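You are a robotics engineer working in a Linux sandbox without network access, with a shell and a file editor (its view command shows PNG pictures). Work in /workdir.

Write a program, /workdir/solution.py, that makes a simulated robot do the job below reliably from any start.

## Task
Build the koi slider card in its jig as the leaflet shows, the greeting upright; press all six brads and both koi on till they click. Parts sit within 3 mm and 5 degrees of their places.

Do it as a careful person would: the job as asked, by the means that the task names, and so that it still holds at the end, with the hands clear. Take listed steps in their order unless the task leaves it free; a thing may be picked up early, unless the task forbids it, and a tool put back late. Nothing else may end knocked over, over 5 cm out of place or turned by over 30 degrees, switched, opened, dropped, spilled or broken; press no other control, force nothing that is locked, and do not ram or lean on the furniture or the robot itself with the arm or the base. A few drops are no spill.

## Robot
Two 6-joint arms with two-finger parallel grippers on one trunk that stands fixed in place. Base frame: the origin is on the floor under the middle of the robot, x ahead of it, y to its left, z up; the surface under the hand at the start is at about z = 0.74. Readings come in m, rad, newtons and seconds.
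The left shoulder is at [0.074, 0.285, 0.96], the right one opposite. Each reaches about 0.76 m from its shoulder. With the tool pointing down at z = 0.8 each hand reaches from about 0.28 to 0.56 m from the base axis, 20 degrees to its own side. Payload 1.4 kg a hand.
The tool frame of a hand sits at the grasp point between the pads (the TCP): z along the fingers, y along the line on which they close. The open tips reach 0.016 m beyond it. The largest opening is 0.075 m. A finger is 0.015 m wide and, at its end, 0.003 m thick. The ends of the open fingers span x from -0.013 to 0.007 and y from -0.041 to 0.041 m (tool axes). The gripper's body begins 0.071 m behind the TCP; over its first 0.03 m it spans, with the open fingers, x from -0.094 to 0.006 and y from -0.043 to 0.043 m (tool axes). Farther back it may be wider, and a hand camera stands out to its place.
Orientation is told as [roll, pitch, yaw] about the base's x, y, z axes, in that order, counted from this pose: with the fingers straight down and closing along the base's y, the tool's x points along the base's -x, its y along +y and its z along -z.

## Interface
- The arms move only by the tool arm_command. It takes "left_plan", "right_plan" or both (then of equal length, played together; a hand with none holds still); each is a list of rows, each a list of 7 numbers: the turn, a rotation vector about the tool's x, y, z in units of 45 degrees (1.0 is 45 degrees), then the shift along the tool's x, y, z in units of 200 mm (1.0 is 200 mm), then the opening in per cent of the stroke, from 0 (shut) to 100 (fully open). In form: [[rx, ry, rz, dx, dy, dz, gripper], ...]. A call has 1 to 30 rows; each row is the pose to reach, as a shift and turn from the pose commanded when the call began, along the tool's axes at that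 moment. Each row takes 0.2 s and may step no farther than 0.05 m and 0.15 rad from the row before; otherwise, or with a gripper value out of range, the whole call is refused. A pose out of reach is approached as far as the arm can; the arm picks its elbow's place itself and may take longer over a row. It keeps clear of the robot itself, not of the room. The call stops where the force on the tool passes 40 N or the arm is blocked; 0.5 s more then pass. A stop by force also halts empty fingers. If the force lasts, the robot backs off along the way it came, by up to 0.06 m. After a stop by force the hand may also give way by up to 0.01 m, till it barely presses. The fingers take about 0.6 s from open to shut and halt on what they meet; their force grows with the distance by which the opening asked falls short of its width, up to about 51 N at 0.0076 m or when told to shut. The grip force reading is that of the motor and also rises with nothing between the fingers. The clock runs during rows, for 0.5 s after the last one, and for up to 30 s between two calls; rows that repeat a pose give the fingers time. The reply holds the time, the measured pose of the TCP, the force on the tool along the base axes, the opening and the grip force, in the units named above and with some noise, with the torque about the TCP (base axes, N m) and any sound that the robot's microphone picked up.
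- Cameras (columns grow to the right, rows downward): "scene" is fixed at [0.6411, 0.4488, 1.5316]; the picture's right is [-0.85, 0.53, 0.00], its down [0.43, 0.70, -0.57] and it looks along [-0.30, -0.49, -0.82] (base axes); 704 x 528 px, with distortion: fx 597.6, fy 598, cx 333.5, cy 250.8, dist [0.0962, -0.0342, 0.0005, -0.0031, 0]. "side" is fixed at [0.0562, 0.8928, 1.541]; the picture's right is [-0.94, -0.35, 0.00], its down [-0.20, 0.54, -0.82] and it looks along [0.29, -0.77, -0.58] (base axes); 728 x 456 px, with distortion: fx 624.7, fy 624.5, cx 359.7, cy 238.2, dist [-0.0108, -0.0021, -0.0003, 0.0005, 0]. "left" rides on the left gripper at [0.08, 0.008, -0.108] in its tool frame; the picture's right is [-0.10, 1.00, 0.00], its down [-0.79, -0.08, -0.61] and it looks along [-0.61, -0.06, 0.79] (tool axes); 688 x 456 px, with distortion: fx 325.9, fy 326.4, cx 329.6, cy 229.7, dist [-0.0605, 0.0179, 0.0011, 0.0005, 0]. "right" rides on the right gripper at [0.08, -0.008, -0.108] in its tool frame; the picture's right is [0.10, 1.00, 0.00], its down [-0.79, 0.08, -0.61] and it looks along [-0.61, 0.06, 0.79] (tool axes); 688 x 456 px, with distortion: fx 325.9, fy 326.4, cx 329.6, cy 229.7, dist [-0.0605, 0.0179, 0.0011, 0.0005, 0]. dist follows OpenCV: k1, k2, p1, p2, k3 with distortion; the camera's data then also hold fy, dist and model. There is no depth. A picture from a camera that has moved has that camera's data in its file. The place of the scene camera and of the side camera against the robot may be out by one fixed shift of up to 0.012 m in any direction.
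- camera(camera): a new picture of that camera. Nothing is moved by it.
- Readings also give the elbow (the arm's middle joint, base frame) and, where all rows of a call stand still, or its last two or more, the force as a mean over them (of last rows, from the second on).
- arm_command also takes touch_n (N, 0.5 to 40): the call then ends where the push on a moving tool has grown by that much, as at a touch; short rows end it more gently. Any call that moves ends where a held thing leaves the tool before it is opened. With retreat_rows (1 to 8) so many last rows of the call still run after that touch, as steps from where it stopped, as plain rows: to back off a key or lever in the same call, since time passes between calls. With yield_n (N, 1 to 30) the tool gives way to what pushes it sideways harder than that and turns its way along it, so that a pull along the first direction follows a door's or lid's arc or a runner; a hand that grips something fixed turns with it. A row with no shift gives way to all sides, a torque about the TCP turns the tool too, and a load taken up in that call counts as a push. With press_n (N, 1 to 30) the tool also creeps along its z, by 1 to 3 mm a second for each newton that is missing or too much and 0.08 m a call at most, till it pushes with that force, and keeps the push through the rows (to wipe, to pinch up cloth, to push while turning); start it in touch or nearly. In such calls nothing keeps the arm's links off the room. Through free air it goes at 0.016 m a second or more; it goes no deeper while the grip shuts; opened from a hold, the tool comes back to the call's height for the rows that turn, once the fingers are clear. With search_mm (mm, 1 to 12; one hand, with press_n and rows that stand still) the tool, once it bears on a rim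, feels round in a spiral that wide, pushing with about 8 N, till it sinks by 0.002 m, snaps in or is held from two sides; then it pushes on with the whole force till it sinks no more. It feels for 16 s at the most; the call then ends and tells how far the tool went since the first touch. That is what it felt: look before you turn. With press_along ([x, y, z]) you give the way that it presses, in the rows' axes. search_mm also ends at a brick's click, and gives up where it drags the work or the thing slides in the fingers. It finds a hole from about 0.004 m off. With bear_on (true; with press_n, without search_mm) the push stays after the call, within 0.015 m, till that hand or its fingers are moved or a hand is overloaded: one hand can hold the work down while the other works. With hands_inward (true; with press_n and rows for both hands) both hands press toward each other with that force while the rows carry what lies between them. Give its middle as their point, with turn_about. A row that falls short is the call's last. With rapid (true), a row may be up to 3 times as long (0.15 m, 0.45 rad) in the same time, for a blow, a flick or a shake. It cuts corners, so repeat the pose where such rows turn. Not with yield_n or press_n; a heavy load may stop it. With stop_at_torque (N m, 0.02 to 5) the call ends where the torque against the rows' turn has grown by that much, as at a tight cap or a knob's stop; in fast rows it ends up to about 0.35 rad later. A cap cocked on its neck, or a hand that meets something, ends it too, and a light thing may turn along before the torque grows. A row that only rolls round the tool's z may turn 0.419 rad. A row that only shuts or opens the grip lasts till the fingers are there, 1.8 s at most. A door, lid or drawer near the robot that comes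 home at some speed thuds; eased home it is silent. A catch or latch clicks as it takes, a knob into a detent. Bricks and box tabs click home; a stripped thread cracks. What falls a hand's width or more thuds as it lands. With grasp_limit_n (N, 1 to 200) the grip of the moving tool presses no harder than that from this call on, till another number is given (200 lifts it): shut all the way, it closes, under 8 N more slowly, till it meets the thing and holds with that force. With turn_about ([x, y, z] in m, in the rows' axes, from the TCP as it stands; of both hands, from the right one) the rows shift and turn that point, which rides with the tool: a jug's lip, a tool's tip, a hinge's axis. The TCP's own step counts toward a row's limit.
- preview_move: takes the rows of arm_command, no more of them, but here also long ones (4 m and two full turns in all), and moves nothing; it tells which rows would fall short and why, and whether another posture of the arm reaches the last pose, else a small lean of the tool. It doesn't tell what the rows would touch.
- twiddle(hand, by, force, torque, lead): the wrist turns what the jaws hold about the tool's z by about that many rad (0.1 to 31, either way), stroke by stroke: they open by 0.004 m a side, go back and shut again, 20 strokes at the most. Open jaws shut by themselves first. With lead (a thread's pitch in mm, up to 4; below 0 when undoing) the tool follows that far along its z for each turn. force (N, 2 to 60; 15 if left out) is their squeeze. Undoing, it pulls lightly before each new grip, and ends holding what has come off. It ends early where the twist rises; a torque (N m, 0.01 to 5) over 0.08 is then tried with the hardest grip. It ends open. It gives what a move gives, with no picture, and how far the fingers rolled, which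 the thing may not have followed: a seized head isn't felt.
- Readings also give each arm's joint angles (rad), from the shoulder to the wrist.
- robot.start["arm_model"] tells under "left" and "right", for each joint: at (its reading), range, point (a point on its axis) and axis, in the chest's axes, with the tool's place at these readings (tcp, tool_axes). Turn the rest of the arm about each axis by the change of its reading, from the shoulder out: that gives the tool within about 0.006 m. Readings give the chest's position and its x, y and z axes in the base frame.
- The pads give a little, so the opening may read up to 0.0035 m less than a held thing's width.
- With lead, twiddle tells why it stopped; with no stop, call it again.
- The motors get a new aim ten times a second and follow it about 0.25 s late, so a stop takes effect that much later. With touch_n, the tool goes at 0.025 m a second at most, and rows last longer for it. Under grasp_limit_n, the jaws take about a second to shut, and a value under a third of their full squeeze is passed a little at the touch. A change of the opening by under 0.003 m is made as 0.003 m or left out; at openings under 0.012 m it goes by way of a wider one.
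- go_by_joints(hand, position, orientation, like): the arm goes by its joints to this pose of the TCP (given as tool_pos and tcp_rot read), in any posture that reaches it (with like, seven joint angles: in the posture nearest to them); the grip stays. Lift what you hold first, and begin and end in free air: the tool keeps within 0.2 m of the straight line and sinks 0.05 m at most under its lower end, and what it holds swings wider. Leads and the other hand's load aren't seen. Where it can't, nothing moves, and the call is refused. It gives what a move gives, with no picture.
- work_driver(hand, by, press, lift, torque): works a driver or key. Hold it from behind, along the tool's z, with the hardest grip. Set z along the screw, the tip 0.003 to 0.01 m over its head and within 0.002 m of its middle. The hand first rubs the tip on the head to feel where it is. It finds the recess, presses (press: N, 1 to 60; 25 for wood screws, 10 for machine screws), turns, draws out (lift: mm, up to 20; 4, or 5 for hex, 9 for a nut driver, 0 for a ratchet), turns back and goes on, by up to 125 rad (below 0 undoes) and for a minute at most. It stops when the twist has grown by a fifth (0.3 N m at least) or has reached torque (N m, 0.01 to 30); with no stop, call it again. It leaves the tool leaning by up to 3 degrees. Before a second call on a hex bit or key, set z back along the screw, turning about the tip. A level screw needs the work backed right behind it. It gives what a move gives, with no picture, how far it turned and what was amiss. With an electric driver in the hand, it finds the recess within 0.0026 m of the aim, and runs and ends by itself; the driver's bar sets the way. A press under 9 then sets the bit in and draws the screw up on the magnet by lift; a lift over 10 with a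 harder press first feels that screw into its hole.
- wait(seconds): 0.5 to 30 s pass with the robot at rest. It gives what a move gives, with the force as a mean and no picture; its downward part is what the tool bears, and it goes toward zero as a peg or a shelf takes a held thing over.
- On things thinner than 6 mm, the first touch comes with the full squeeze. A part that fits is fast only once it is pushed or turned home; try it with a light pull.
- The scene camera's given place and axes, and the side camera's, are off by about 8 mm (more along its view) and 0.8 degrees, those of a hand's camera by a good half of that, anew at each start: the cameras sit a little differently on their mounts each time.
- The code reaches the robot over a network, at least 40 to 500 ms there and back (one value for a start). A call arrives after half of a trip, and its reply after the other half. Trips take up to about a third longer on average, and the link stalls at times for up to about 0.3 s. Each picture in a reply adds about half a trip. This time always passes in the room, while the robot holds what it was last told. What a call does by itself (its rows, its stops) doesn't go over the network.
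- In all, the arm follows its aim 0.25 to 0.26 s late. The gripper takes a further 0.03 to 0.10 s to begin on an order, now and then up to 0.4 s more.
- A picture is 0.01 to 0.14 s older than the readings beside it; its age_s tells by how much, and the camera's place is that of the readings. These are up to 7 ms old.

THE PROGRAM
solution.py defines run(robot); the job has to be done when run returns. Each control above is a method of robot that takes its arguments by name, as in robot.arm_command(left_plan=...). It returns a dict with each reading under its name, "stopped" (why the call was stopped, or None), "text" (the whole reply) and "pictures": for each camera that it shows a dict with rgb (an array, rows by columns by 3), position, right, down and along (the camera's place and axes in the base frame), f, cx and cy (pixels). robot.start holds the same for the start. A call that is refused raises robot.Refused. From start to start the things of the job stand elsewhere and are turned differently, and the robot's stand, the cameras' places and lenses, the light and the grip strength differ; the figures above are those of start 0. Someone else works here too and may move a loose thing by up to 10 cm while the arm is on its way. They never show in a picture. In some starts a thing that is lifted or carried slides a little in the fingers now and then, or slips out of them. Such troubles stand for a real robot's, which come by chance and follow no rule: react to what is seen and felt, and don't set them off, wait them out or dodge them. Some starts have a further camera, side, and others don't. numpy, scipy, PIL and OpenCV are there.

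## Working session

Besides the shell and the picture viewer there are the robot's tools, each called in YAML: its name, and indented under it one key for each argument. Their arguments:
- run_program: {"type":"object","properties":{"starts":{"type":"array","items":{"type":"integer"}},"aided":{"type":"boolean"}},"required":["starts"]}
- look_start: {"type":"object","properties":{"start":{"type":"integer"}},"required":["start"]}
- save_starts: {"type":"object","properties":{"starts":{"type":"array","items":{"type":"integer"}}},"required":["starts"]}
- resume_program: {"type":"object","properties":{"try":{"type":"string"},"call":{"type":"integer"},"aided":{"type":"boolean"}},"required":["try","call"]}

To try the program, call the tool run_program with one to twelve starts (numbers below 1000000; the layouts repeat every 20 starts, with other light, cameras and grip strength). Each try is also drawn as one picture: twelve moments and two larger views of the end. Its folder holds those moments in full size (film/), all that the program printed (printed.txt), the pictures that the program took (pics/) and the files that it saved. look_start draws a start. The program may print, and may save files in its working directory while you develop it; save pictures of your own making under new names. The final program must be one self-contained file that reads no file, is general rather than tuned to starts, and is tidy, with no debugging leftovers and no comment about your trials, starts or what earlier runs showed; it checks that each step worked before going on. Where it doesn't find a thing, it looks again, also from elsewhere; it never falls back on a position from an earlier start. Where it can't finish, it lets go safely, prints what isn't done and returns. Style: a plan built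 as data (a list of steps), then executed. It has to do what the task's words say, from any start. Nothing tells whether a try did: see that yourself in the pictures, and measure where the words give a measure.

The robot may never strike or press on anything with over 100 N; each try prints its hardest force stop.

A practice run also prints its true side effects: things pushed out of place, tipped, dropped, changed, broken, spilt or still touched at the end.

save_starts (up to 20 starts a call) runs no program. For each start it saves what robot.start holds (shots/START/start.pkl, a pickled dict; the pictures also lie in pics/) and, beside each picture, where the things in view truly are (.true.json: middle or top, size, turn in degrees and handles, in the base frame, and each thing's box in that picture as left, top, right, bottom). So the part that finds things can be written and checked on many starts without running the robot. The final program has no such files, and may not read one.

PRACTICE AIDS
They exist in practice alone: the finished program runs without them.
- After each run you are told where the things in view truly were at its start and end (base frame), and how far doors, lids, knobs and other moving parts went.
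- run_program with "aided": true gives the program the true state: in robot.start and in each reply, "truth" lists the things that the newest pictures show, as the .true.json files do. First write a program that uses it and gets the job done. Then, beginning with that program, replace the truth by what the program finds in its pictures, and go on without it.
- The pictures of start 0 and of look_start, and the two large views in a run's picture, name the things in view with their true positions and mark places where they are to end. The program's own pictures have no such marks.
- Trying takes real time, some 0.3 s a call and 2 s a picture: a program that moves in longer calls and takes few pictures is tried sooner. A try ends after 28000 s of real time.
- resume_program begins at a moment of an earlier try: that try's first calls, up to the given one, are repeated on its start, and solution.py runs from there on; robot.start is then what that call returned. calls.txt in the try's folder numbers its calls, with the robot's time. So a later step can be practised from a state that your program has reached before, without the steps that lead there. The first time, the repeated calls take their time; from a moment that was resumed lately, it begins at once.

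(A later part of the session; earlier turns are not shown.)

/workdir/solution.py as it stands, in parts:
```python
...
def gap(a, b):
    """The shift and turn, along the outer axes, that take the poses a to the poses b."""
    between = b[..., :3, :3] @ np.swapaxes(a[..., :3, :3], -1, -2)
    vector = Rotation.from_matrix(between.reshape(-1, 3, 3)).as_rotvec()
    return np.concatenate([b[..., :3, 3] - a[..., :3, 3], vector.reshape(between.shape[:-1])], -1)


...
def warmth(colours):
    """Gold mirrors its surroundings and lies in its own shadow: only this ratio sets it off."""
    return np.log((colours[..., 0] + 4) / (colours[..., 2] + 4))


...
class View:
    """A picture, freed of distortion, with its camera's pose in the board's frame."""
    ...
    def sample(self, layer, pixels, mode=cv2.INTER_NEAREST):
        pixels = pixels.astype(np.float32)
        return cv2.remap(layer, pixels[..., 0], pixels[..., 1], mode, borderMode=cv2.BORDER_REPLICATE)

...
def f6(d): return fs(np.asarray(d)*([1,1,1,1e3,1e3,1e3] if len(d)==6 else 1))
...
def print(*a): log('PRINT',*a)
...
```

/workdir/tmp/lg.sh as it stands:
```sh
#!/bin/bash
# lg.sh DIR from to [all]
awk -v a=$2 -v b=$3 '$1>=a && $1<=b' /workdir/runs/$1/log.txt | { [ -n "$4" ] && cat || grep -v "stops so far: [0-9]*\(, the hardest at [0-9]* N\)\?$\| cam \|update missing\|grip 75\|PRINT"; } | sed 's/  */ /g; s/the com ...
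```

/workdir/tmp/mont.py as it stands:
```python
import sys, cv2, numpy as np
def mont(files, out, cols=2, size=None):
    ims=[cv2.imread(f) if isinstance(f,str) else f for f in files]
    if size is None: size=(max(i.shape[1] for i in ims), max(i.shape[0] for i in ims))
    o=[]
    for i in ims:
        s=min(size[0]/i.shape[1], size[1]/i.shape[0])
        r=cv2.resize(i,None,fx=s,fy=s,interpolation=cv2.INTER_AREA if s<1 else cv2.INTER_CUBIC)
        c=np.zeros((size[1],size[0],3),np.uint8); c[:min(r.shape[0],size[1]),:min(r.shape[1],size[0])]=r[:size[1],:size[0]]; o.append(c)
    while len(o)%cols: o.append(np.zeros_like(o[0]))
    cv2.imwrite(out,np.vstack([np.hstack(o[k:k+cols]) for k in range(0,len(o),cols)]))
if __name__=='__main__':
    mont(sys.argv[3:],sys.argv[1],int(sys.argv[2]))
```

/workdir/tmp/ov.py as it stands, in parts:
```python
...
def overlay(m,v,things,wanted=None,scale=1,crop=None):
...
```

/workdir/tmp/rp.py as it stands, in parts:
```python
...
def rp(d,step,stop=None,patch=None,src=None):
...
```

```bash
cd /workdir/tmp; ./lg.sh 037_start121 800 824 a | tail -32; echo; ./lg.sh 037_start127 296 329 a | head -60
```

```text
802 cam right seen 372 sup 0.83 model err [0.2 -0.4 0 -0.8 -0.4 -1.3] local err [0.2 -0.4 0]
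802 update missing []
804 cam right seen 223 sup 0.78 model err [0 -0.1 -0.1 -0.3 0 -1.6] local err [0 -0.1 -0.1]
804 update missing []
806 cam right seen 105 sup 0.85 model err [0.1 0.2 0 0.8 0.8 0.9] local err [0.1 0.2 0]
806 update missing []
806 === brad right at [-36.1 -246.2 7 90 0 90] RELAY cost 1.59 grip [-28.5 -246.2 19.1 0 10 0] seat [-105 35 3.3 28 0 120] release [-111.2 31.4 15.7 0
808 cam right seen 529 sup 0.69 model err [0.9 -0.4 -0.1 -0.8 -1.7 -1] local err [0.9 -0.4 -0.1]
808 fit brad seen 63 sup 0.92 [-36.4 -246.3 6.9 90 0 90] mv [-0.3 -0.2 -0.1 0 0 0] 
812 lower left 0.3 calls 4 miss [-0.4 -0.1 -0.3 -1 0.3 -1.6] lag 2.7 Fz -0.5
813 cam right seen 468 sup 0.68 model err [0.8 -0.6 -0.2 -0.6 -2 -1.4] local err [0 -0.2 -0.1]
813 fit brad seen 64 sup 0.64 [-36.2 -246.3 6.9 90 0 90] mv [0.2 0.1 0 0 0 0] 
817 lower left -0.2 calls 4 miss [1.3 0.4 0.2 1.7 -2.6 2.3] lag 2.3 Fz 0.4
818 grip 0 width 12.9 force 30.3
819 cam right seen 418 sup 0.72 model err [0.5 -0.3 -0.4 0.8 -1.8 -1.4] local err [-0.2 0.2 -0.3]
819 fit brad seen 20 sup 0.70 [-35.9 -245.1 8 90 0 90] mv [0.3 1.2 0.1 0 0 0] 
823 cam right seen 511 sup 0.65 model err [0 0.1 0 0.5 0.6 0.3] local err [0 0.1 0]
823 fit brad seen 19 sup 0.58 [-104.9 32 46.7 28.8 0 120] mv [0 0.1 0.3 0 0 0] 
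824 >> stopped in row 3 (right hand): the held thing left the tool; 
824 PRINT press brad on the near right pin: the right arm was stopped (stopped in row 3 (right hand): the held thing left the tool; 
824 Traceback (most recent call last):
824 PRINT EXC self.let_go(arm)
824 cpu 66 real 1194

299 lower left 0.6 calls 4 miss [-0.4 0.4 -0.6 0.1 3.3 -2.5] lag 2.1 Fz 0.3
300 cam left seen 363 sup 0.75 model err [0.2 0.4 0.2 -0.5 0.5 0.1] local err [0.1 0 0.2]
300 fit teal band seen 92 sup 0.92 [0.7 -0.4 29.8 0 -0.2 0.1] mv [0.1 0.1 0 1.3 0.1 -1] T [-0.7 -0.6 0.1] y-90 t0
309 lower left 0.2 calls 9 miss [-1.7 -0.1 -0.2 -2.3 2 0.8] lag 3.9 Fz 0.9
310 grip 71.0 width 71.1 force 0.0
312 grip 75 width 74.9 force 0.0
313 fit teal band seen 107 sup 0.36 [1 0.4 7.2 0 0 1.5] mv [1 0.4 0.2 -0.4 -0.1 25.9] T [0 -1.4 -0.2] y-90 t0
313 PRINT lay teal band on the middle strip: the teal band does not sit right
314 grip 75 width 74.9 force 0.0
316 grip 75 width 74.9 force 0.1
319 cam left seen 626 sup 0.54 model err [0.1 -0.3 0.2 -2.1 -1.5 0.2] local err [0.1 -0.3 0.2]
319 update missing []
321 cam left seen 350 sup 0.69 model err [-0.7 -0.1 -0.1 -0.7 0.6 0.3] local err [-0.7 -0.1 -0.1]
321 update missing []
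324 cam left seen 333 sup 0.72 model err [-0.6 -0.1 0.1 -1.8 0.8 -1] local err [-0.6 -0.1 0.1]
324 update missing []
324 === no move teal band
326 cam left seen 448 sup 0.78 model err [-0.1 0.5 0 1.5 0 0.8] local err [-0.1 0.5 0]
326 update missing []
326 === no move teal band
326 === no move teal band
328 cam left seen 452 sup 0.80 model err [-0.2 0.4 -0.1 1.1 0.5 0.4] local err [-0.2 0.4 -0.1]
328 update missing []
328 === no move teal band
329 PRINT not done: lay teal band on the middle strip
329 PRINT not done: lay blue band on the near strip
329 PRINT not done: lay lily pad on the far left pin
329 PRINT not done: lay lily pad on the far right pin
329 PRINT not done: lay banner on the near pins
329 PRINT not done: press brad on the far left pin
329 PRINT not done: press brad on the far right pin
329 PRINT not done: press brad on the middle left pin
329 PRINT not done: press brad on the middle right pin
329 PRINT not done: press brad on the near left pin
329 PRINT not done: press brad on the near right pin
329 PRINT not done: press koi on the far slider
329 PRINT not done: press koi on the near slider
329 PRINT not done: straighten koi on the far slider
329 PRINT not done: straighten koi on the near slider
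329 cpu 148 real 685
```

```bash
cd /workdir/tmp; cat vw.py; cat rp.py | head -50; OMP_NUM_THREADS=1 python3 vw.py 037_start127 6 '[313]' 2>&1 | tail -5
```

```text
"""vw.py DIR step calls [crop radius px] : overlays of looks as they stand at the next call"""
from rp import *
import numpy as np
from ov import overlay
from mont import mont
d,step,calls=sys.argv[1],int(sys.argv[2]),eval(sys.argv[3]); R=int(sys.argv[4]) if len(sys.argv)>4 else 0; out={}
def patch(m):
    op=m.Arm.picture; state={}
    def pic(self):
        v=op(self); state.update(v=v,n=m.REC.n,a=self); return v
    m.Arm.picture=pic; og=m.Recorder.__getattr__
    def ga(s,name):
        if state.get('n') in calls and state['n'] not in out:
            im=overlay(m,state['v'],m.S.things,None,max(1,200//R) if R else 1,(m.put(state['a'].tool,(0,0,14)),R) if R else None); cv2.putText(im,str(state['n']),(5,20),0,0.7,(0,255,255),2); out[state['n']]=im
        return og(s,name)
    m.Recorder.__getattr__=ga
m=rp(d,step,max(calls)+1,patch,src=None if os.environ.get('NEW') else f'/workdir/runs/{d}/solution.py'); mont([out[c] for c in calls if c in out],'m1.png',3 if R else 2)
if os.environ.get('LOG'): print('\n'.join(l for l in m.LOG if int(l.split()[0]) in calls))
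"""rp(dir, step, stop): replay from the saved state of a step with the run's own or the present solution."""
import glob,pickle,cv2,sys,types,io,os
from replay import Replay,End
def rp(d,step,stop=None,patch=None,src=None):
    d='/workdir/runs/'+d
    m=types.ModuleType('sol'); sys.modules['sol']=m; exec(compile(open(src or '/workdir/solution.py').read(),'solution.py','exec'),m.__dict__)
    if patch: patch(m)
    R=Replay(d,stop); m.REC=m.Recorder(R)
    try:
        if step<0: m.S=m.Job(m.REC); m.S.find_board(); m.S.survey(); step=0
        else:
            n,b=pickle.load(open(d+'/states.pkl','rb'))[step]
            R.files=R.files[sum(len(r.get('pictures',{})) for _,_,r in R.calls[:n]):]; R.i=m.REC.n=n
            m.S,m.OFF=m._U(io.BytesIO(b)).load()
        for st in m.PLAN[step:]:
            if not m.S.do(st): break
    except End: pass
    return m
def show(m,name='m1.png',view=None,wanted=None,zoom=None,scale=2):
    from ov import overlay
    return overlay(None,view,m.S.things,wanted or m.S.things,scale,zoom)
```

View /workdir/tmp/m1.png

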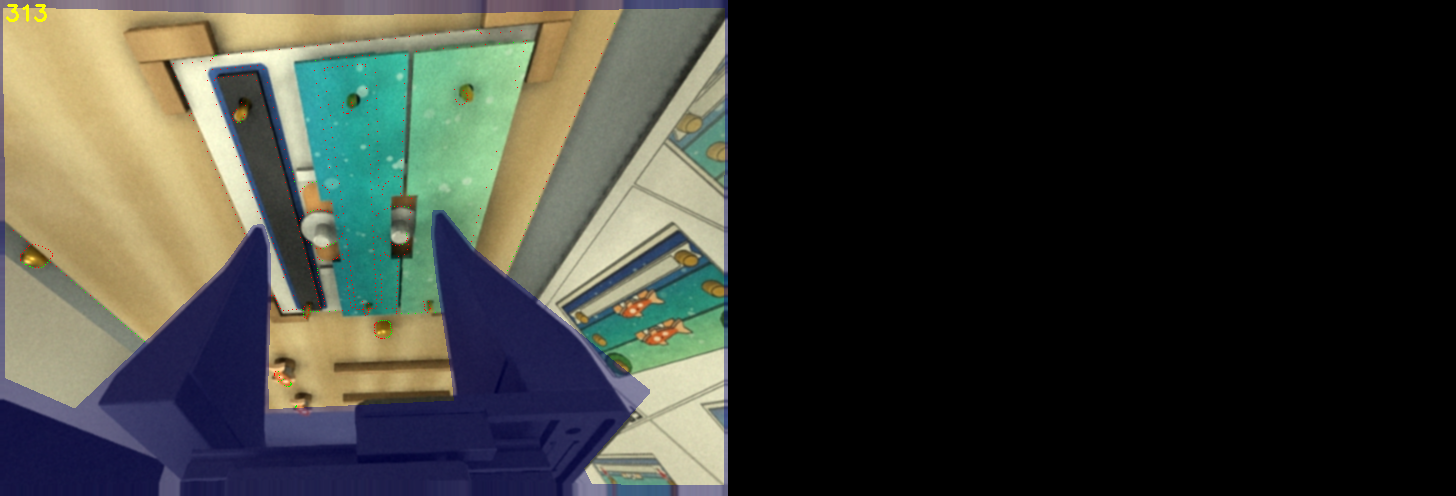

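```bash
cd /workdir/tmp; ./lg.sh 037_start127 284 313 a | grep -E "cam|fit|==="; ./lg.sh 037_start130 742 835 | head -70
```

```text
285 cam left seen 401 sup 0.80 model err [0.1 0.1 -0.2 0.6 2.2 0.3] local err [0.3 0.2 -0.1]
285 fit teal band seen 118 sup 0.89 [-90.4 246.2 10.2 0 0 0.1] mv [-0.1 -0.2 0.1 0.1 0 -0.9] T [0.4 -1.2 -0.2] y-90 t0
291 cam left seen 325 sup 0.71 model err [0.3 0.4 -0.3 0.9 2.1 1.4] local err [0.2 0.3 -0.1]
291 fit teal band seen 94 sup 0.88 [-90.4 245.8 11 0.1 0 -0.1] mv [-0.1 -0.5 -0.1 1 0 -4.4] T [0.4 -0.8 0] y-90 t0
295 cam left seen 367 sup 0.78 model err [0.1 0.5 0 0.4 0.5 0.1] local err [0.1 0.5 0]
295 fit teal band seen 94 sup 0.97 [2.3 0.7 46.4 0 -0.1 -0.1] mv [0 0 0 0.4 0.1 0.3] T [-0.3 0.3 -0.4] y-90 t0
300 cam left seen 363 sup 0.75 model err [0.2 0.4 0.2 -0.5 0.5 0.1] local err [0.1 0 0.2]
300 fit teal band seen 92 sup 0.92 [0.7 -0.4 29.8 0 -0.2 0.1] mv [0.1 0.1 0 1.3 0.1 -1] T [-0.7 -0.6 0.1] y-90 t0
313 fit teal band seen 107 sup 0.36 [1 0.4 7.2 0 0 1.5] mv [1 0.4 0.2 -0.4 -0.1 25.9] T [0 -1.4 -0.2] y-90 t0
742 press 10 F [1.4, -0.5, 9.9] tool [-42.5 74.5 31 0.1 -0.3 -15.4] w 12.4
743 press 14 F [-1.7, -0.5, 13.3] tool [-42.2 74.9 29.2 0 -0.1 -15.5] w 12.4
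745 grip 26.4 width 26.5 force 0.1
747 ##### step 16 brad on the near right pin
747 === brad right at [121.2 -89.5 -9 0 0 0] RELAY cost 1.70 grip [113 -91.7 7.9 0 -45 15] seat [-175 35 0 0 0 45] release [-179.2 27.7 16.9 0 -45 60]
751 fit brad seen 61 sup 0.49 [120.2 -89.7 -9.5 0 0 0] mv [-0.9 -0.2 -0.5 0 0 0] 
753 === brad right at [118.8 -90.3 -9 0 0 0] RELAY cost 1.82 grip [110.6 -92.5 7.9 0 -45 15] seat [-175 -245 0 0 0 15] release [-182.3 -249.2 16.9 0 -
753 === brad right at [118.8 -90.3 -9 0 0 0] RELAY cost 1.82 grip [110.6 -92.5 7.9 0 -45 15] seat [-175 -245 0 0 0 15] release [-182.3 -249.2 16.9 0 -
755 fit brad seen 65 sup 0.55 [119.6 -89.8 -8.7 0 0 0] mv [0.8 0.4 0.3 0 0 0] 
761 lower left -1.8 calls 6 miss [0.4 0.1 1.8 0.7 1.2 1.2] lag 6.0 Fz 0.6
762 fit brad seen 48 sup 0.21 [119.5 -90 -8.9 0 0 0] mv [-0.1 -0.2 -0.2 0 0 0] 
763 grip 60.0 width 59.9 force 0.1
774 === brad right at [-84 -309.1 7 90 0 40] RELAY cost 0.83 grip [-76 -318.6 16.7 0 35 -50] seat [-140 -245 1.8 15 0 120] release [-145.3 -248.1 16.4
780 === brad right at [121.1 -88.7 -9 0 0 0] RELAY cost 2.09 grip [115.6 -92.7 11 -7.1 -44.8 50] seat [-175 -245 0 0 0 -15] release [-181.4 -247.4 20 
782 fit brad seen 61 sup 0.59 [120.7 -89.1 -9.3 0 0 0] mv [-0.4 -0.3 -0.3 0 0 0] 
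788 lower left 0.5 calls 6 miss [-0.2 -0.3 -0.5 1 1.4 1.1] lag 7.7 Fz -0.2
789 fit brad seen 61 sup 0.44 [120.7 -89.7 -9.9 0 0 0] mv [0 -0.7 -0.6 0 0 0] 
790 grip 51.5 width 51.5 force 0.1
792 === brad right at [118.4 -92.2 -9 0 0 0] RELAY cost 2.27 grip [111.9 -94 8.6 0 -45 15] seat [-175 -245 0 0 0 15] release [-180.8 -248.4 17.6 0 -45
792 === brad right at [118.4 -92.2 -9 0 0 0] RELAY cost 2.27 grip [111.9 -94 8.6 0 -45 15] seat [-175 -245 0 0 0 15] release [-180.8 -248.4 17.6 0 -45
794 fit brad seen 66 sup 0.56 [118.8 -90.6 -8.7 0 0 0] mv [0.4 1.7 0.3 0 0 0] 
800 lower left -2.8 calls 6 miss [0.5 0.3 2.8 -2.2 0.1 0.2] lag 5.8 Fz -0.1
801 fit brad seen 49 sup 0.24 [118.4 -90.6 -9.2 0 0 0] mv [-0.4 0 -0.5 0 0 0] 
802 grip 60.6 width 60.5 force 0.1
804 === brad right at [-84 -309.1 7 90 0 40] RELAY cost 0.83 grip [-76 -318.6 16.7 0 35 -50] seat [-140 -245 1.8 15 0 120] release [-145.3 -248.1 16.4
811 === brad right at [121.3 -88.6 -9 0 0 0] RELAY cost 2.36 grip [115.7 -92.6 11 -7.1 -44.8 50] seat [-175 -245 0 0 0 -15] release [-181.4 -247.4 20 
813 fit brad seen 61 sup 0.48 [120.8 -89.3 -9.4 0 0 0] mv [-0.5 -0.6 -0.4 0 0 0] 
815 === brad right at [119.8 -90.3 -9 0 0 0] RELAY cost 2.55 grip [111.7 -92.5 7.9 0 -45 15] seat [-175 -245 0 0 0 15] release [-182.3 -249.2 16.9 0 -
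815 === brad right at [119.8 -90.3 -9 0 0 0] RELAY cost 2.55 grip [111.7 -92.5 7.9 0 -45 15] seat [-175 -245 0 0 0 15] release [-182.3 -249.2 16.9 0 -
819 === brad right at [119.8 -90.3 -9 0 0 0] RELAY cost 2.68 grip [114.3 -93.8 11.2 19.3 -38.4 -12.3] seat [-175 -245 0 0 0 30] release [-178 -250.8 2
819 === brad right at [119.8 -90.3 -9 0 0 0] RELAY cost 2.68 grip [114.3 -93.8 11.2 19.3 -38.4 -12.3] seat [-175 -245 0 0 0 30] release [-178 -250.8 2
821 fit brad seen 62 sup 0.39 [120.6 -91.2 -8.9 0 0 0] mv [0.8 -0.9 0.1 0 0 0] 
823 === brad right at [121.1 -91.3 -9 0 0 0] RELAY cost 2.46 grip [113.6 -91.7 10.6 -20.8 -43.1 44.5] seat [-175 -245 0 0 0 0] release [-182.5 -245.4 
823 === brad right at [121.1 -91.3 -9 0 0 0] RELAY cost 2.46 grip [113.6 -91.7 10.6 -20.8 -43.1 44.5] seat [-175 -245 0 0 0 0] release [-182.5 -245.4 
827 === brad right at [121.1 -91.3 -9 0 0 0] RELAY cost 2.75 grip [115.8 -95.6 13 7.1 -44.8 25] seat [-175 -245 0 0 0 0] release [-180.2 -249.3 22 7.1
827 === brad right at [121.1 -91.3 -9 0 0 0] RELAY cost 2.75 grip [115.8 -95.6 13 7.1 -44.8 25] seat [-175 -245 0 0 0 0] release [-180.2 -249.3 22 7.1
829 fit brad seen 61 sup 0.46 [121.2 -92 -9.2 0 0 0] mv [0.1 -0.7 -0.2 0 0 0] 
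831 === brad right at [120.6 -92.6 -9 0 0 0] RELAY cost 2.69 grip [115 -96.2 11.2 19.3 -38.4 -12.3] seat [-175 -245 0 0 0 30] release [-178 -250.8 20.
831 === brad right at [120.6 -92.6 -9 0 0 0] RELAY cost 2.69 grip [115 -96.2 11.2 19.3 -38.4 -12.3] seat [-175 -245 0 0 0 30] release [-178 -250.8 20.
833 fit brad seen 62 sup 0.44 [120.9 -89.7 -8.8 0 0 0] mv [0.4 2.9 0.2 0 0 0] 
835 cpu 267 real 1585
```

```bash
cd /workdir/tmp; cat > t1.py <<'E'
from rp import *
import numpy as np
from ov import overlay
d,step,call=sys.argv[1],int(sys.argv[2]),int(sys.argv[3])
def patch(m):
    of=m.View.fit
    def fit(self,things,wanted,mover,doubt,reaches,prior=None):
        b=mover.pose; r=of(self,things,wanted,mover,doubt,reaches,prior)
        if m.REC.n==call:
            print('fit',type(mover).__name__,reaches,r.seen,'%.2f'%r.support,m.f6(m.gap(b,r.pose)), 'sd',m.f6(np.sqrt(np.diag(doubt))))
            if mover is self: cv2.imwrite('/workdir/tmp/m1.png',overlay(m,self,things,None,2,None)[...,::-1])
        return r
    m.View.fit=fit
m=rp(d,step,call+1,patch,src=f'/workdir/runs/{d}/solution.py')
E
OMP_NUM_THREADS=1 python3 t1.py 037_start127 6 313; cat ov.py mont.py
```

```text
fit View [5, 4, 3] 580 0.47 [-0.6 -0.2 0.1 -0.1 0.9 -1.1] sd [0.5 0.4 0.4 2.1 2 1.9]
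fit View (20, 12, 7, 4, 3) 568 0.60 [-1.3 -0.8 0.2 0.1 -0.9 -1.6] sd [1.1 1.1 1.1 5.1 5 4.6]
fit Thing (4, 3) 107 0.36 [1 0.4 0.2 -0.4 -0.1 25.9] sd [1.2 1.2 0.6 2 2 50]
from replay import *
import numpy as np
from mont import mont
def overlay(m,v,things,wanted=None,scale=1,crop=None):
    im=v.image.clip(0,255).astype(np.uint8)[...,::-1].copy(); im[v.hidden]=im[v.hidden]*0.6+np.array([50,0,0])
    im=cv2.resize(im,None,fx=scale,fy=scale,interpolation=cv2.INTER_CUBIC)
    pts,nr,ci,co=v.edges(things,things if wanted is None else wanted)
    if len(pts):
        px=v.project(pts); o=v.seek(px,nr,ci,co,3)
        for p,e in zip(px,o):
            x,y=((p+0.5)*scale-0.5).round().astype(int); c=(0,255,0) if abs(e)<1.2 else (0,0,255); im[max(y,0):y+1+(scale>1),max(x,0):x+1+(scale>1)]=c
    if crop is not None:
        c=((v.project(crop[0])+0.5)*scale).astype(int); r=int(crop[1]*scale); im=cv2.copyMakeBorder(im,r,r,r,r,0); c=np.clip(c,0,np.array(im.shape[1::-1])-2*r); im=im[c[1]:c[1]+2*r,c[0]:c[0]+2*r]
    return im
def grab(d,calls,scale=1,crop=None,stop=None):
    """overlay of each look as it stands when the next call is made"""
    out={}
    def patch(m):
        op=m.Arm.picture; state={}
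        def pic(self):
            v=op(self); state['v']=v; state['n']=m.REC.n; return v
        m.Arm.picture=pic
        og=m.Recorder.__getattr__
        def ga(s,name):
            if state.get('n') in calls and state['n'] not in out:
                v=state['v']; im=overlay(m,v,m.S.things,None,scale,crop(m) if crop else None); cv2.putText(im,str(state['n']),(5,20),0,0.7,(0,255,255),2); out[state['n']]=im
            return og(s,name)
        m.Recorder.__getattr__=ga
    m=replay(d,stop or max(calls)+1,patch); return m,[out[c] for c in calls if c in out]
if __name__=='__main__':
    m,ims=grab('../runs/'+sys.argv[1],eval(sys.argv[2])); mont(ims,'m1.png',2)
import sys, cv2, numpy as np
def mont(files, out, cols=2, size=None):
    ims=[cv2.imread(f) if isinstance(f,str) else f for f in files]
    if size is None: size=(max(i.shape[1] for i in ims), max(i.shape[0] for i in ims))
    o=[]
    for i in ims:
        s=min(size[0]/i.shape[1], size[1]/i.shape[0])
        r=cv2.resize(i,None,fx=s,fy=s,interpolation=cv2.INTER_AREA if s<1 else cv2.INTER_CUBIC)
        c=np.zeros((size[1],size[0],3),np.uint8); c[:min(r.shape[0],size[1]),:min(r.shape[1],size[0])]=r[:size[1],:size[0]]; o.append(c)
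    while len(o)%cols: o.append(np.zeros_like(o[0]))
    cv2.imwrite(out,np.vstack([np.hstack(o[k:k+cols]) for k in range(0,len(o),cols)]))
if __name__=='__main__':
    mont(sys.argv[3:],sys.argv[1],int(sys.argv[2]))
```

```bash
cd /workdir/tmp; OMP_NUM_THREADS=1 python3 vw.py 037_start130 16 '[751,762,789,817]' 2>&1 | tail -5; ./lg.sh 037_start130 747 790 a | grep -E " cam "
```

```text
768 cam right seen 651 sup 0.71 model err [-0.5 0.2 -0.4 0 2.2 0.9] local err [-0.5 0.2 -0.4]
770 cam right seen 632 sup 0.72 model err [-0.4 0.3 -0.5 0.2 2.7 1.6] local err [-0.4 0.3 -0.5]
772 cam right seen 421 sup 0.58 model err [0 -0.1 -0.1 -0.9 0.1 0.2] local err [0 -0.1 -0.1]
774 cam right seen 119 sup 1.00 model err [0.3 0 0 -0.1 -1.4 -0.3] local err [0.3 0 0]
776 cam right seen 377 sup 0.62 model err [-0.2 0.1 -0.3 -0.8 0.9 0.8] local err [-0.2 0.1 -0.3]
778 cam right seen 145 sup 1.00 model err [0.3 0.3 0.1 1.8 -1 -1.7] local err [0.3 0.3 0.1]
780 cam right seen 107 sup 0.84 model err [0.1 0.6 0 1.4 -0.5 0.5] local err [0.1 0.6 0]
```

View /workdir/tmp/m1.png

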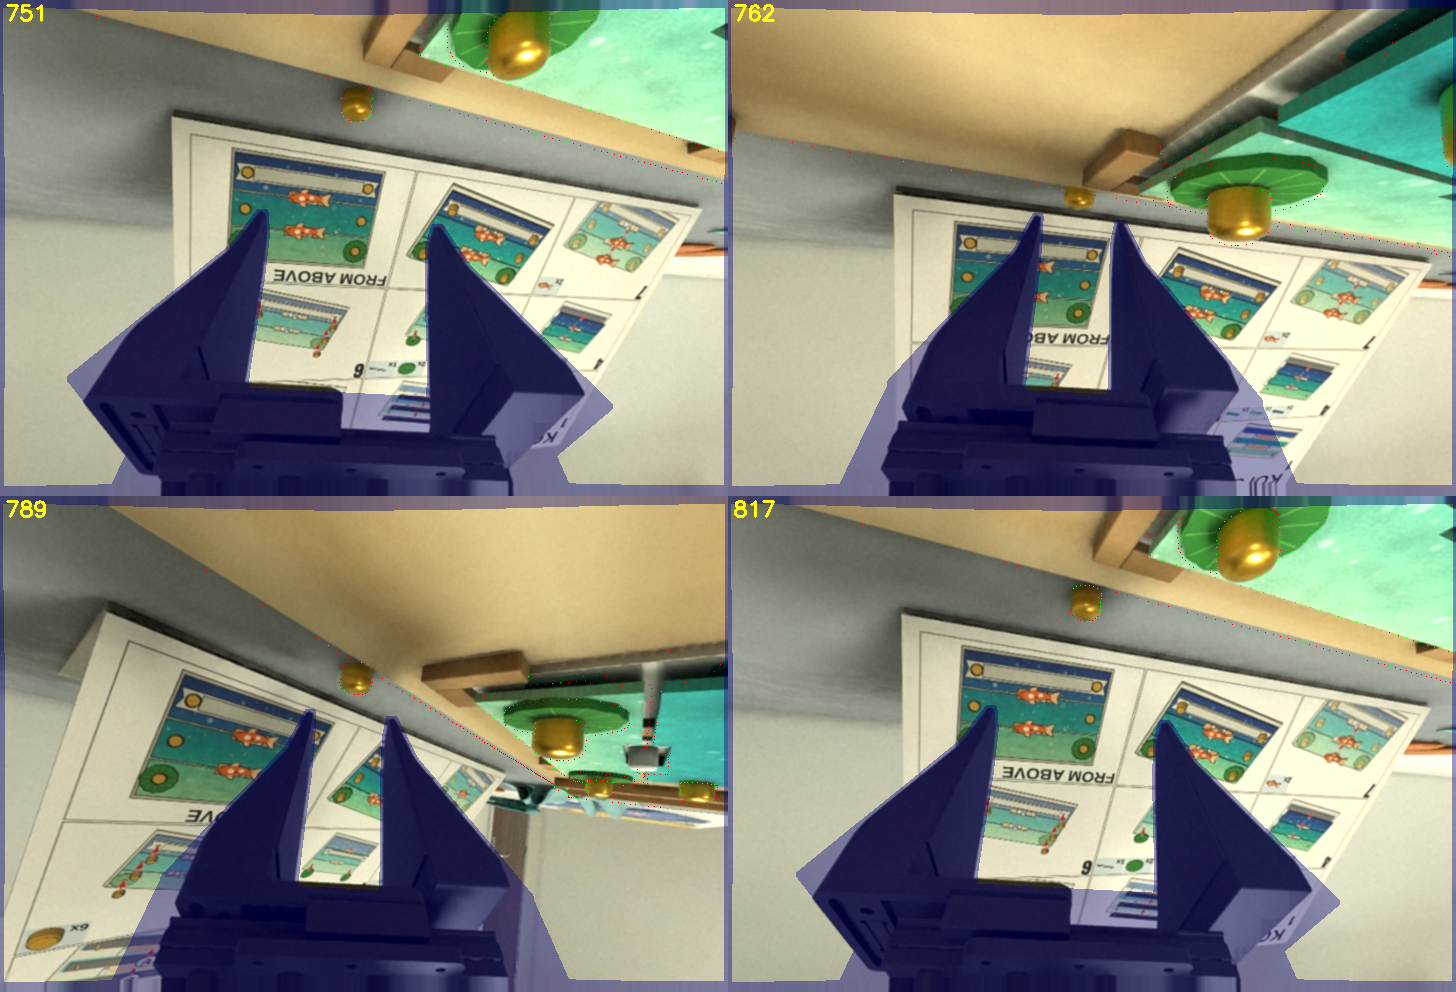

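```bash
cd /workdir/tmp; sed -i 's/overlay(m,self,things,None,2,None)\[...,::-1\]/overlay(m,self,things,None,2,None)/' t1.py; OMP_NUM_THREADS=1 python3 t1.py 037_start130 16 751; python3 -c "
import cv2; i=cv2.imread('m1.png'); cv2.imwrite('m1.png',i[:420])"
```

```text
fit View [5, 4, 3] 176 0.39 [0.1 -0.1 0.1 -0.3 -1.2 0] sd [0.5 0.5 0.5 2.1 2.3 1.9]
fit View (20, 12, 7, 4, 3) 173 0.40 [0 -0.4 0 -0.3 -5.6 0.8] sd [1.2 1.1 1.1 5 5.7 4.7]
fit Thing (12, 6, 3, 3) 61 0.49 [-0.9 -0.2 -0.5 0 0 0] sd [1.2 1.2 0.6 0.2 0.2 0]
```

View /workdir/tmp/m1.png

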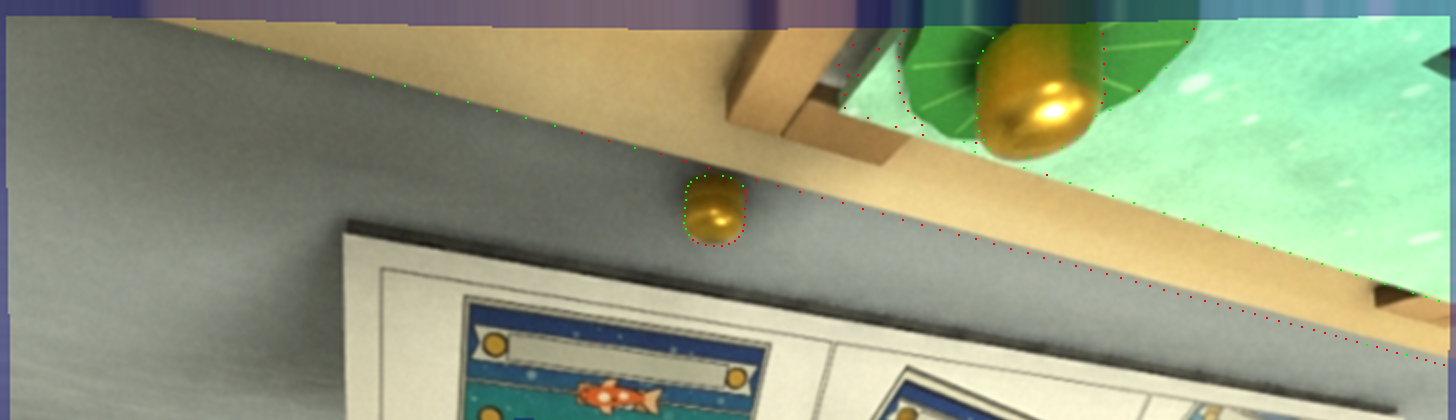

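```bash
cd /workdir/tmp; n=$(grep "##### step 18" ../runs/037_start124/log.txt | awk '{print $1}'); ./lg.sh 037_start124 $n 1018 | grep -vE "lower left (-|0)|grip " | cut -c1-135 | head -70
```

```text
822 ##### step 18 koi on the near slider
828 located True slider [-23 -0.1 3 0 0 0] T [1 -0.9 0] y-59 t0
830 fit koi seen 120 sup 0.93 [-90.2 -290.5 8.1 0 0 0.1] mv [-0.5 0.2 0.1 0 0 1.8] T [0.2 0.6 -0.1] y-90 t0
834 fit koi seen 120 sup 0.96 [-90.2 -290.3 8.3 0 0 0.4] mv [0 0.2 0.2 0 0 5.1] T [0.2 0.4 -0.3] y-90 t0
841 fit koi seen 102 sup 0.91 [-92 -290.4 9 0 0 -0.1] mv [-1.8 -0.1 -0.3 -0.6 -0.2 -9.4] T [0 0.5 0] y-91 t1
845 fit koi seen 105 sup 0.78 [-22.3 0 49.2 -0.1 -0.7 0] mv [0 -0.1 -0.3 -0.7 -0.1 -1.5] T [0.4 -1 0.8] y-91 t1
851 fit koi seen 133 sup 0.63 [-22 -0.1 26.3 -0.2 -0.1 -0.1] mv [0 0 -0.1 -1.1 0 0.1] T [0 0.2 0.7] y-91 t1
863 lower left 1.5 calls 12 miss [-2.6 -2.3 -1.5 -9.6 8.7 -4.3] lag 16.3 Fz 2.9
865 press 10 F [1.1, -0.6, 10.9] tool [-20.3 -10.3 28 -0.6 -30 91.1] w 21.5
866 press 14 F [-0.7, -2.2, 14.4] tool [-21.5 -11.8 26.9 -0.3 -29.4 90.9] w 21.5
867 press 17 F [1.4, 0.5, 16.8] tool [-22.1 -14 24.3 -0.1 -28.7 90.7] w 21.5
869 fit koi seen 191 sup 0.63 [-21.2 -0.5 11.2 0 0 -0.2] mv [-0.2 2.1 1.2 -0.1 0 -10.6] T [0.2 -2.4 1.8] y-91 t1
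873 ##### step 19 koi on the far slider
880 located True koi [21.6 -0.3 10 0 0 0.1] T [-0.6 -0.6 1] y-91 t0
880 ##### step 20 koi on the near slider
886 located True koi [-20.1 -3.7 10 0 0 1.1] T [-0.8 -0.2 1] y-90 t0
888 fit koi seen 221 sup 0.76 [-20.3 -3.3 10.2 0 0 1] mv [-0.1 0.3 0.2 0.1 0 -1.4] T [-0.7 -0.6 0.8] y-90 t0
891 fit koi seen 227 sup 0.76 [-20.4 -2.7 10.6 0 0 1.1] mv [-0.1 0.7 0.4 0 0 1.5] T [-0.6 -1.2 0.4] y-90 t0
898 fit koi seen 174 sup 0.76 [-21.1 -3.2 10.3 0 0 2] mv [-0.8 -0.5 -1.2 0.4 0.2 15.1] T [1.2 -0.7 0.7] y-89 t1
899 fit koi seen 197 sup 0.80 [-21.2 -3.1 10.2 0 0 2.2] mv [0 0.1 0.2 0.1 0 4] T [1.3 -0.8 0.8] y-89 t1
901 fit koi seen 197 sup 0.79 [-20.9 -1.6 10.3 0 0 0] mv [0 0.2 0.3 0.1 0 -0.9] T [0.9 -1.3 0.7] y-91 t1
903 fit koi seen 198 sup 0.78 [-21.4 -0.5 10.2 0 0 0] mv [0 -0.1 0.2 0.2 0 1.1] T [1.4 -2.4 0.8] y-91 t1
913 located True koi [-20 -3.3 10 0 0 -0.2] T [-1 -0.6 1] y-91 t0
915 fit koi seen 223 sup 0.74 [-20 -3.2 10.1 0 0 -0.1] mv [0 0.2 0.1 0 0 1.1] T [-1 -0.7 0.9] y-91 t0
918 fit koi seen 225 sup 0.78 [-20 -3.4 10.1 0 0 -0.4] mv [0 -0.2 0 0.1 0 -5.5] T [-1.1 -0.5 0.9] y-91 t0
926 fit koi seen 173 sup 0.75 [-20.7 -3.5 11.3 0 0 -0.6] mv [-0.7 -0.1 0.2 0.5 0.1 -3.4] T [-0.3 0.5 -0.3] y-91 t0
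927 fit koi seen 193 sup 0.77 [-20.9 -2.3 10.8 0 0 -0.5] mv [-0.1 1 0.8 0.1 0 1.7] T [-0.1 -0.6 0.2] y-91 t0
929 fit koi seen 194 sup 0.78 [-21 -1.4 10.4 0 0 -0.5] mv [0 0.4 0.4 0.1 0 -0.3] T [0 -1.5 0.6] y-91 t1
931 fit koi seen 193 sup 0.79 [-21.3 -0.1 10.2 0 0 0] mv [0 0.1 0.2 0.1 0 -0.3] T [1.3 -2.8 0.7] y-91 t0
941 located True koi [-20.5 -3.1 10 0 0 -0.1] T [-0.5 -0.8 1] y-91 t0
943 fit koi seen 224 sup 0.75 [-20.8 -3.1 10.1 0 0 -0.3] mv [-0.3 0 0.1 0.1 0 -4.4] T [-0.2 -0.8 0.9] y-91 t0
948 fit koi seen 225 sup 0.78 [-21 -2.9 10.3 0 0 -0.1] mv [-0.2 0.2 0.2 0.1 0 4.7] T [0 -1 0.7] y-91 t0
955 fit koi seen 194 sup 0.75 [-21.8 -3.1 10.9 0 0 -0.4] mv [-0.7 -0.2 -0.4 0.3 0.1 -5.3] T [-0.2 0.2 0] y-91 t1
956 fit koi seen 194 sup 0.75 [-21.8 -2.1 10.6 0 0 -0.3] mv [-0.1 0.8 0.6 0 0 0.3] T [-0.2 -0.8 0.4] y-91 t1
958 fit koi seen 193 sup 0.75 [-21.8 -1.1 10.5 0 0 -0.3] mv [0 0.5 0.5 0.1 0 -0.5] T [0.8 -1.9 0.5] y-91 t1
968 located True koi [-20.1 -3.2 10 0 0 -0.3] T [-0.9 -0.7 1] y-91 t0
970 fit koi seen 223 sup 0.73 [-20.4 -3.3 10.1 0 0 -0.3] mv [-0.3 0 0.1 0.1 0 0.3] T [-0.6 -0.6 0.9] y-91 t0
973 fit koi seen 227 sup 0.76 [-20.6 -3.2 10.2 0 0 -0.5] mv [-0.1 0 0.1 0.1 0 -3.4] T [-0.5 -0.7 0.8] y-91 t0
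980 fit koi seen 174 sup 0.75 [-20.4 -3.5 10.8 0 0 -0.6] mv [0.1 -0.3 -0.4 0.5 0.1 -2.1] T [0.4 -0.4 0.2] y-91 t0
981 fit koi seen 194 sup 0.77 [-20.5 -2.7 10.5 0 0 -0.7] mv [-0.1 0.6 0.5 0.1 0 -0.8] T [0.4 -1.2 0.5] y-91 t0
983 fit koi seen 194 sup 0.75 [-21.4 -1.2 10.4 0 0 -0.5] mv [-0.1 0.3 0.4 0.1 0 1.1] T [1.3 -2.7 0.6] y-91 t0
985 fit koi seen 194 sup 0.74 [-22.2 -0.2 10.4 0 0 0.3] mv [0 0.4 0.4 0.1 0 2.1] T [1.2 -2.7 0.6] y-91 t0
995 located True koi [-20 -2.9 10 0 0 0.2] T [0 -1 1] y-91 t0
997 fit koi seen 224 sup 0.71 [-19.5 -3.1 10.1 0 0 0] mv [0.5 -0.1 0.1 0.1 0 -2.8] T [-0.5 -0.8 0.9] y-91 t0
1001 fit koi seen 227 sup 0.74 [-19.2 -3.3 10.1 0 0 0] mv [0.2 -0.2 0 0.1 0 0] T [-0.8 -0.6 0.9] y-91 t0
1007 fit koi seen 172 sup 0.72 [-20 -3.6 10.6 0 0 -0.3] mv [-0.8 -0.3 -0.4 0.6 0.1 -6] T [0 -0.3 1.3] y-91 t0
1008 fit koi seen 189 sup 0.74 [-20 -3.4 10.3 0 0 -3] mv [0 0.2 0.3 0.2 0 -46.6] T [-0.1 -0.5 1.7] y-94 t0
1010 fit koi seen 186 sup 0.72 [-20.6 -1.2 10.3 0 0 -0.8] mv [-0.1 0.3 0.3 0.1 0 -6] T [0.6 -2.7 1.6] y-91 t0
1012 fit koi seen 186 sup 0.71 [-21.8 -0.9 10.2 0 0 -0.1] mv [0.1 0.1 0.2 0.1 0 -0.7] T [0.8 -3 0.8] y-91 t0
1018 cpu 132 real 1707
```

```bash
cd /workdir/tmp; ./lg.sh 037_start124 919 934 a | cut -c1-150; cat rd.py | head -20; python3 rd.py 037_start124 right 924 934; OMP_NUM_THREADS=1 python3 vw.py 037_start124 20 '[926,931]' 2>&1 | tail -5
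```

```text
919 >> stops so far: 1
920 >> stops so far: 1
921 >> stops so far: 1
922 >> stops so far: 1
923 >> stops so far: 1
924 >> stops so far: 1
924 lower left -1.8 calls 6 miss [0 0.8 1.8 0.1 -1.8 2.9] lag 7.5 Fz 0.6
925 >> stops so far: 1
925 grip 0 width 21.8 force 27.1
926 fit koi seen 173 sup 0.75 [-20.7 -3.5 11.3 0 0 -0.6] mv [-0.7 -0.1 0.2 0.5 0.1 -3.4] T [-0.3 0.5 -0.3] y-91 t0
927 cam right seen 750 sup 0.56 model err [-0.4 0.5 0.2 0.7 0.4 1.1] local err [-0.1 0.1 0]
927 fit koi seen 193 sup 0.77 [-20.9 -2.3 10.8 0 0 -0.5] mv [-0.1 1 0.8 0.1 0 1.7] T [-0.1 -0.6 0.2] y-91 t0
928 >> stops so far: 1
929 cam right seen 734 sup 0.54 model err [-0.2 0.3 0.1 0.4 -0.3 0.4] local err [0.2 -0.1 -0.1]
929 fit koi seen 194 sup 0.78 [-21 -1.4 10.4 0 0 -0.5] mv [0 0.4 0.4 0.1 0 -0.3] T [0 -1.5 0.6] y-91 t1
930 >> stops so far: 1
931 fit koi seen 193 sup 0.79 [-21.3 -0.1 10.2 0 0 0] mv [0 0.1 0.2 0.1 0 -0.3] T [1.3 -2.8 0.7] y-91 t0
932 >> stops so far: 1
933 >> stops so far: 1
933 grip 39.7 width 39.7 force 0.0
934 >> stops so far: 1
import sys,pickle
d=sys.argv[1]; st,C=pickle.load(open(f'/workdir/runs/{d}/rec.pkl','rb')); s=sys.argv[2]
for i in range(int(sys.argv[3])-1,int(sys.argv[4])):
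    n,kw,r=C[i]
    if n!='camera': print(i+1,len(kw.get(s+'_plan',[])),r[s+'_tool_pos'],r[s+'_tcp_rot'],'F',r[s+'_force'],'q',[x for k,x in enumerate(r[s+'_joint angles']) if k!=2],r['stopped'] or '')
924 3 [0.5145, -0.0252, 0.7796] [0.092, -0.538, 1.449] F [-0.2, 1.0, 0.6] q [0.454, 1.1, 0.965, 0.846, 1.073, -0.962] 
925 1 [0.514, -0.0237, 0.7798] [0.089, -0.545, 1.452] F [3.5, 1.0, 0.1] q [0.456, 1.094, 0.977, 0.834, 1.068, -0.96] 
928 5 [0.5138, -0.023, 0.7798] [0.096, -0.541, 1.45] F [-2.2, -0.7, 1.0] q [0.457, 1.103, 0.96, 0.85, 1.068, -0.96] 
930 4 [0.5136, -0.0219, 0.7796] [0.091, -0.546, 1.461] F [0.9, 0.0, 1.1] q [0.457, 1.1, 0.967, 0.841, 1.065, -0.967] 
932 3 [0.5132, -0.0229, 0.7799] [0.091, -0.539, 1.459] F [-3.2, -1.2, -1.3] q [0.457, 1.098, 0.967, 0.846, 1.072, -0.967] 
933 1 [0.5132, -0.0225, 0.7803] [0.087, -0.539, 1.461] F [1.1, 0.4, 0.5] q [0.459, 1.098, 0.967, 0.845, 1.073, -0.967] 
934 3 [0.5143, -0.0227, 0.8087] [0.087, -0.531, 1.461] F [1.6, 0.6, 0.3] q [0.461, 1.072, 0.899, 0.942, 1.08, -0.967] 
```

View /workdir/tmp/m1.png

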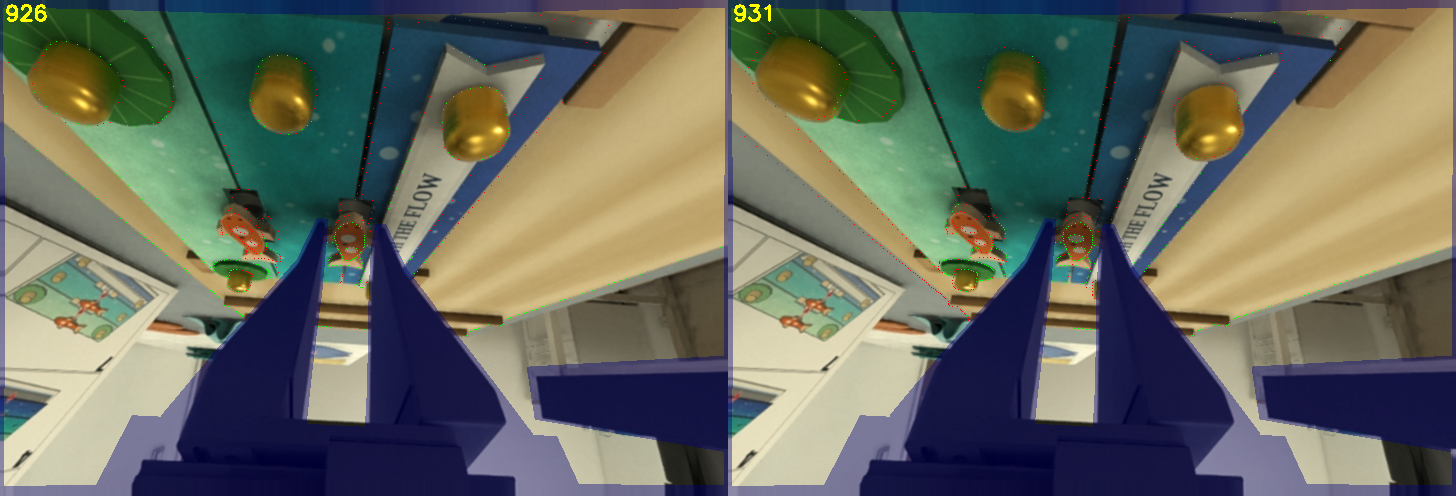

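```bash
cd /workdir/tmp; cat > t2.py <<'E'
from rp import *
import numpy as np
d,step,stop=sys.argv[1],int(sys.argv[2]),int(sys.argv[3])
out=[]
def patch(m):
    ot=m.View.tangents
    def tg(self,middle,grain,rim):
        r=ot(self,middle,grain,rim)
        if r:
            grid=np.arange(-6,6.1,0.5); px=middle+np.stack(np.meshgrid(grid,grid),-1)/grain
            c=self.sample(self.image,px); g=m.warmth(c)>1; c=c[g]
            ray=self.pose[:3,:3]@(*(middle-self.centre)/self.focal,1); p=self.pose[:3,3]-ray*self.pose[2,3]/ray[2]
            out.append((m.REC.n,p[0],p[1],np.median((c[:,0]+4)/(c[:,1]+4))))
        return r
    m.View.tangents=tg
m=rp(d,step,stop,patch,src=f'/workdir/runs/{d}/solution.py')
o=np.array(out); print(d,len(o),np.percentile(o[:,3],[0,10,50,90,100]).round(2)); print(o[o[:,3]>1.55].round(2))
E
export OMP_NUM_THREADS=1; python3 t2.py 037_start130 16 835 & python3 t2.py 037_start121 -1 60; wait; python3 t2.py 037_start122 -1 60 & python3 t2.py 037_start137 -1 60; wait;  python3 t2.py 037_start138 -1 60 & python3 t2.py 037_start131 -1 60; wait
```

```text
037_start121 33 [1.25 1.29 1.35 1.4  1.8 ]
[[ 16.   233.53  25.79   1.8 ]]
037_start130 24 [1.26 1.27 1.88 2.03 2.05]
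[[ 768.    -80.88 -318.63    1.98]
 [ 770.    -79.15 -318.76    1.99]
 [ 772.    -81.26 -316.24    1.94]
 [ 774.    -83.18 -317.44    1.95]
 [ 776.    -79.41 -315.92    2.05]
 [ 778.    -81.57 -314.87    2.02]
 [ 778.    -58.38 -300.16    1.97]
 [ 780.    -81.54 -315.03    1.96]
 [ 807.    -79.58 -316.17    2.04]
 [ 809.    -81.47 -314.91    2.04]
 [ 809.    -58.48 -300.05    1.97]
 [ 811.    -81.32 -314.97    1.95]
 [ 821.    247.34  -98.9     1.81]
 [ 833.    247.79  -94.45    1.82]]
037_start137 19 [1.25 1.27 1.29 1.45 1.83]
[[  16.    217.18   67.77    1.83]
 [  32.    186.69 -194.65    1.81]]
037_start122 21 [1.27 1.29 1.33 1.82 1.83]
[[  32.    173.97 -217.38    1.83]
 [  32.    206.52 -221.18    1.83]
 [  38.    215.11  -67.32    1.76]
 [  40.    188.65   94.48    1.82]]
037_start131 28 [1.29 1.29 1.32 1.38 1.42]
[]
037_start138 30 [1.28 1.29 1.32 1.38 1.83]
[[  36.    233.4  -142.97    1.83]]
```

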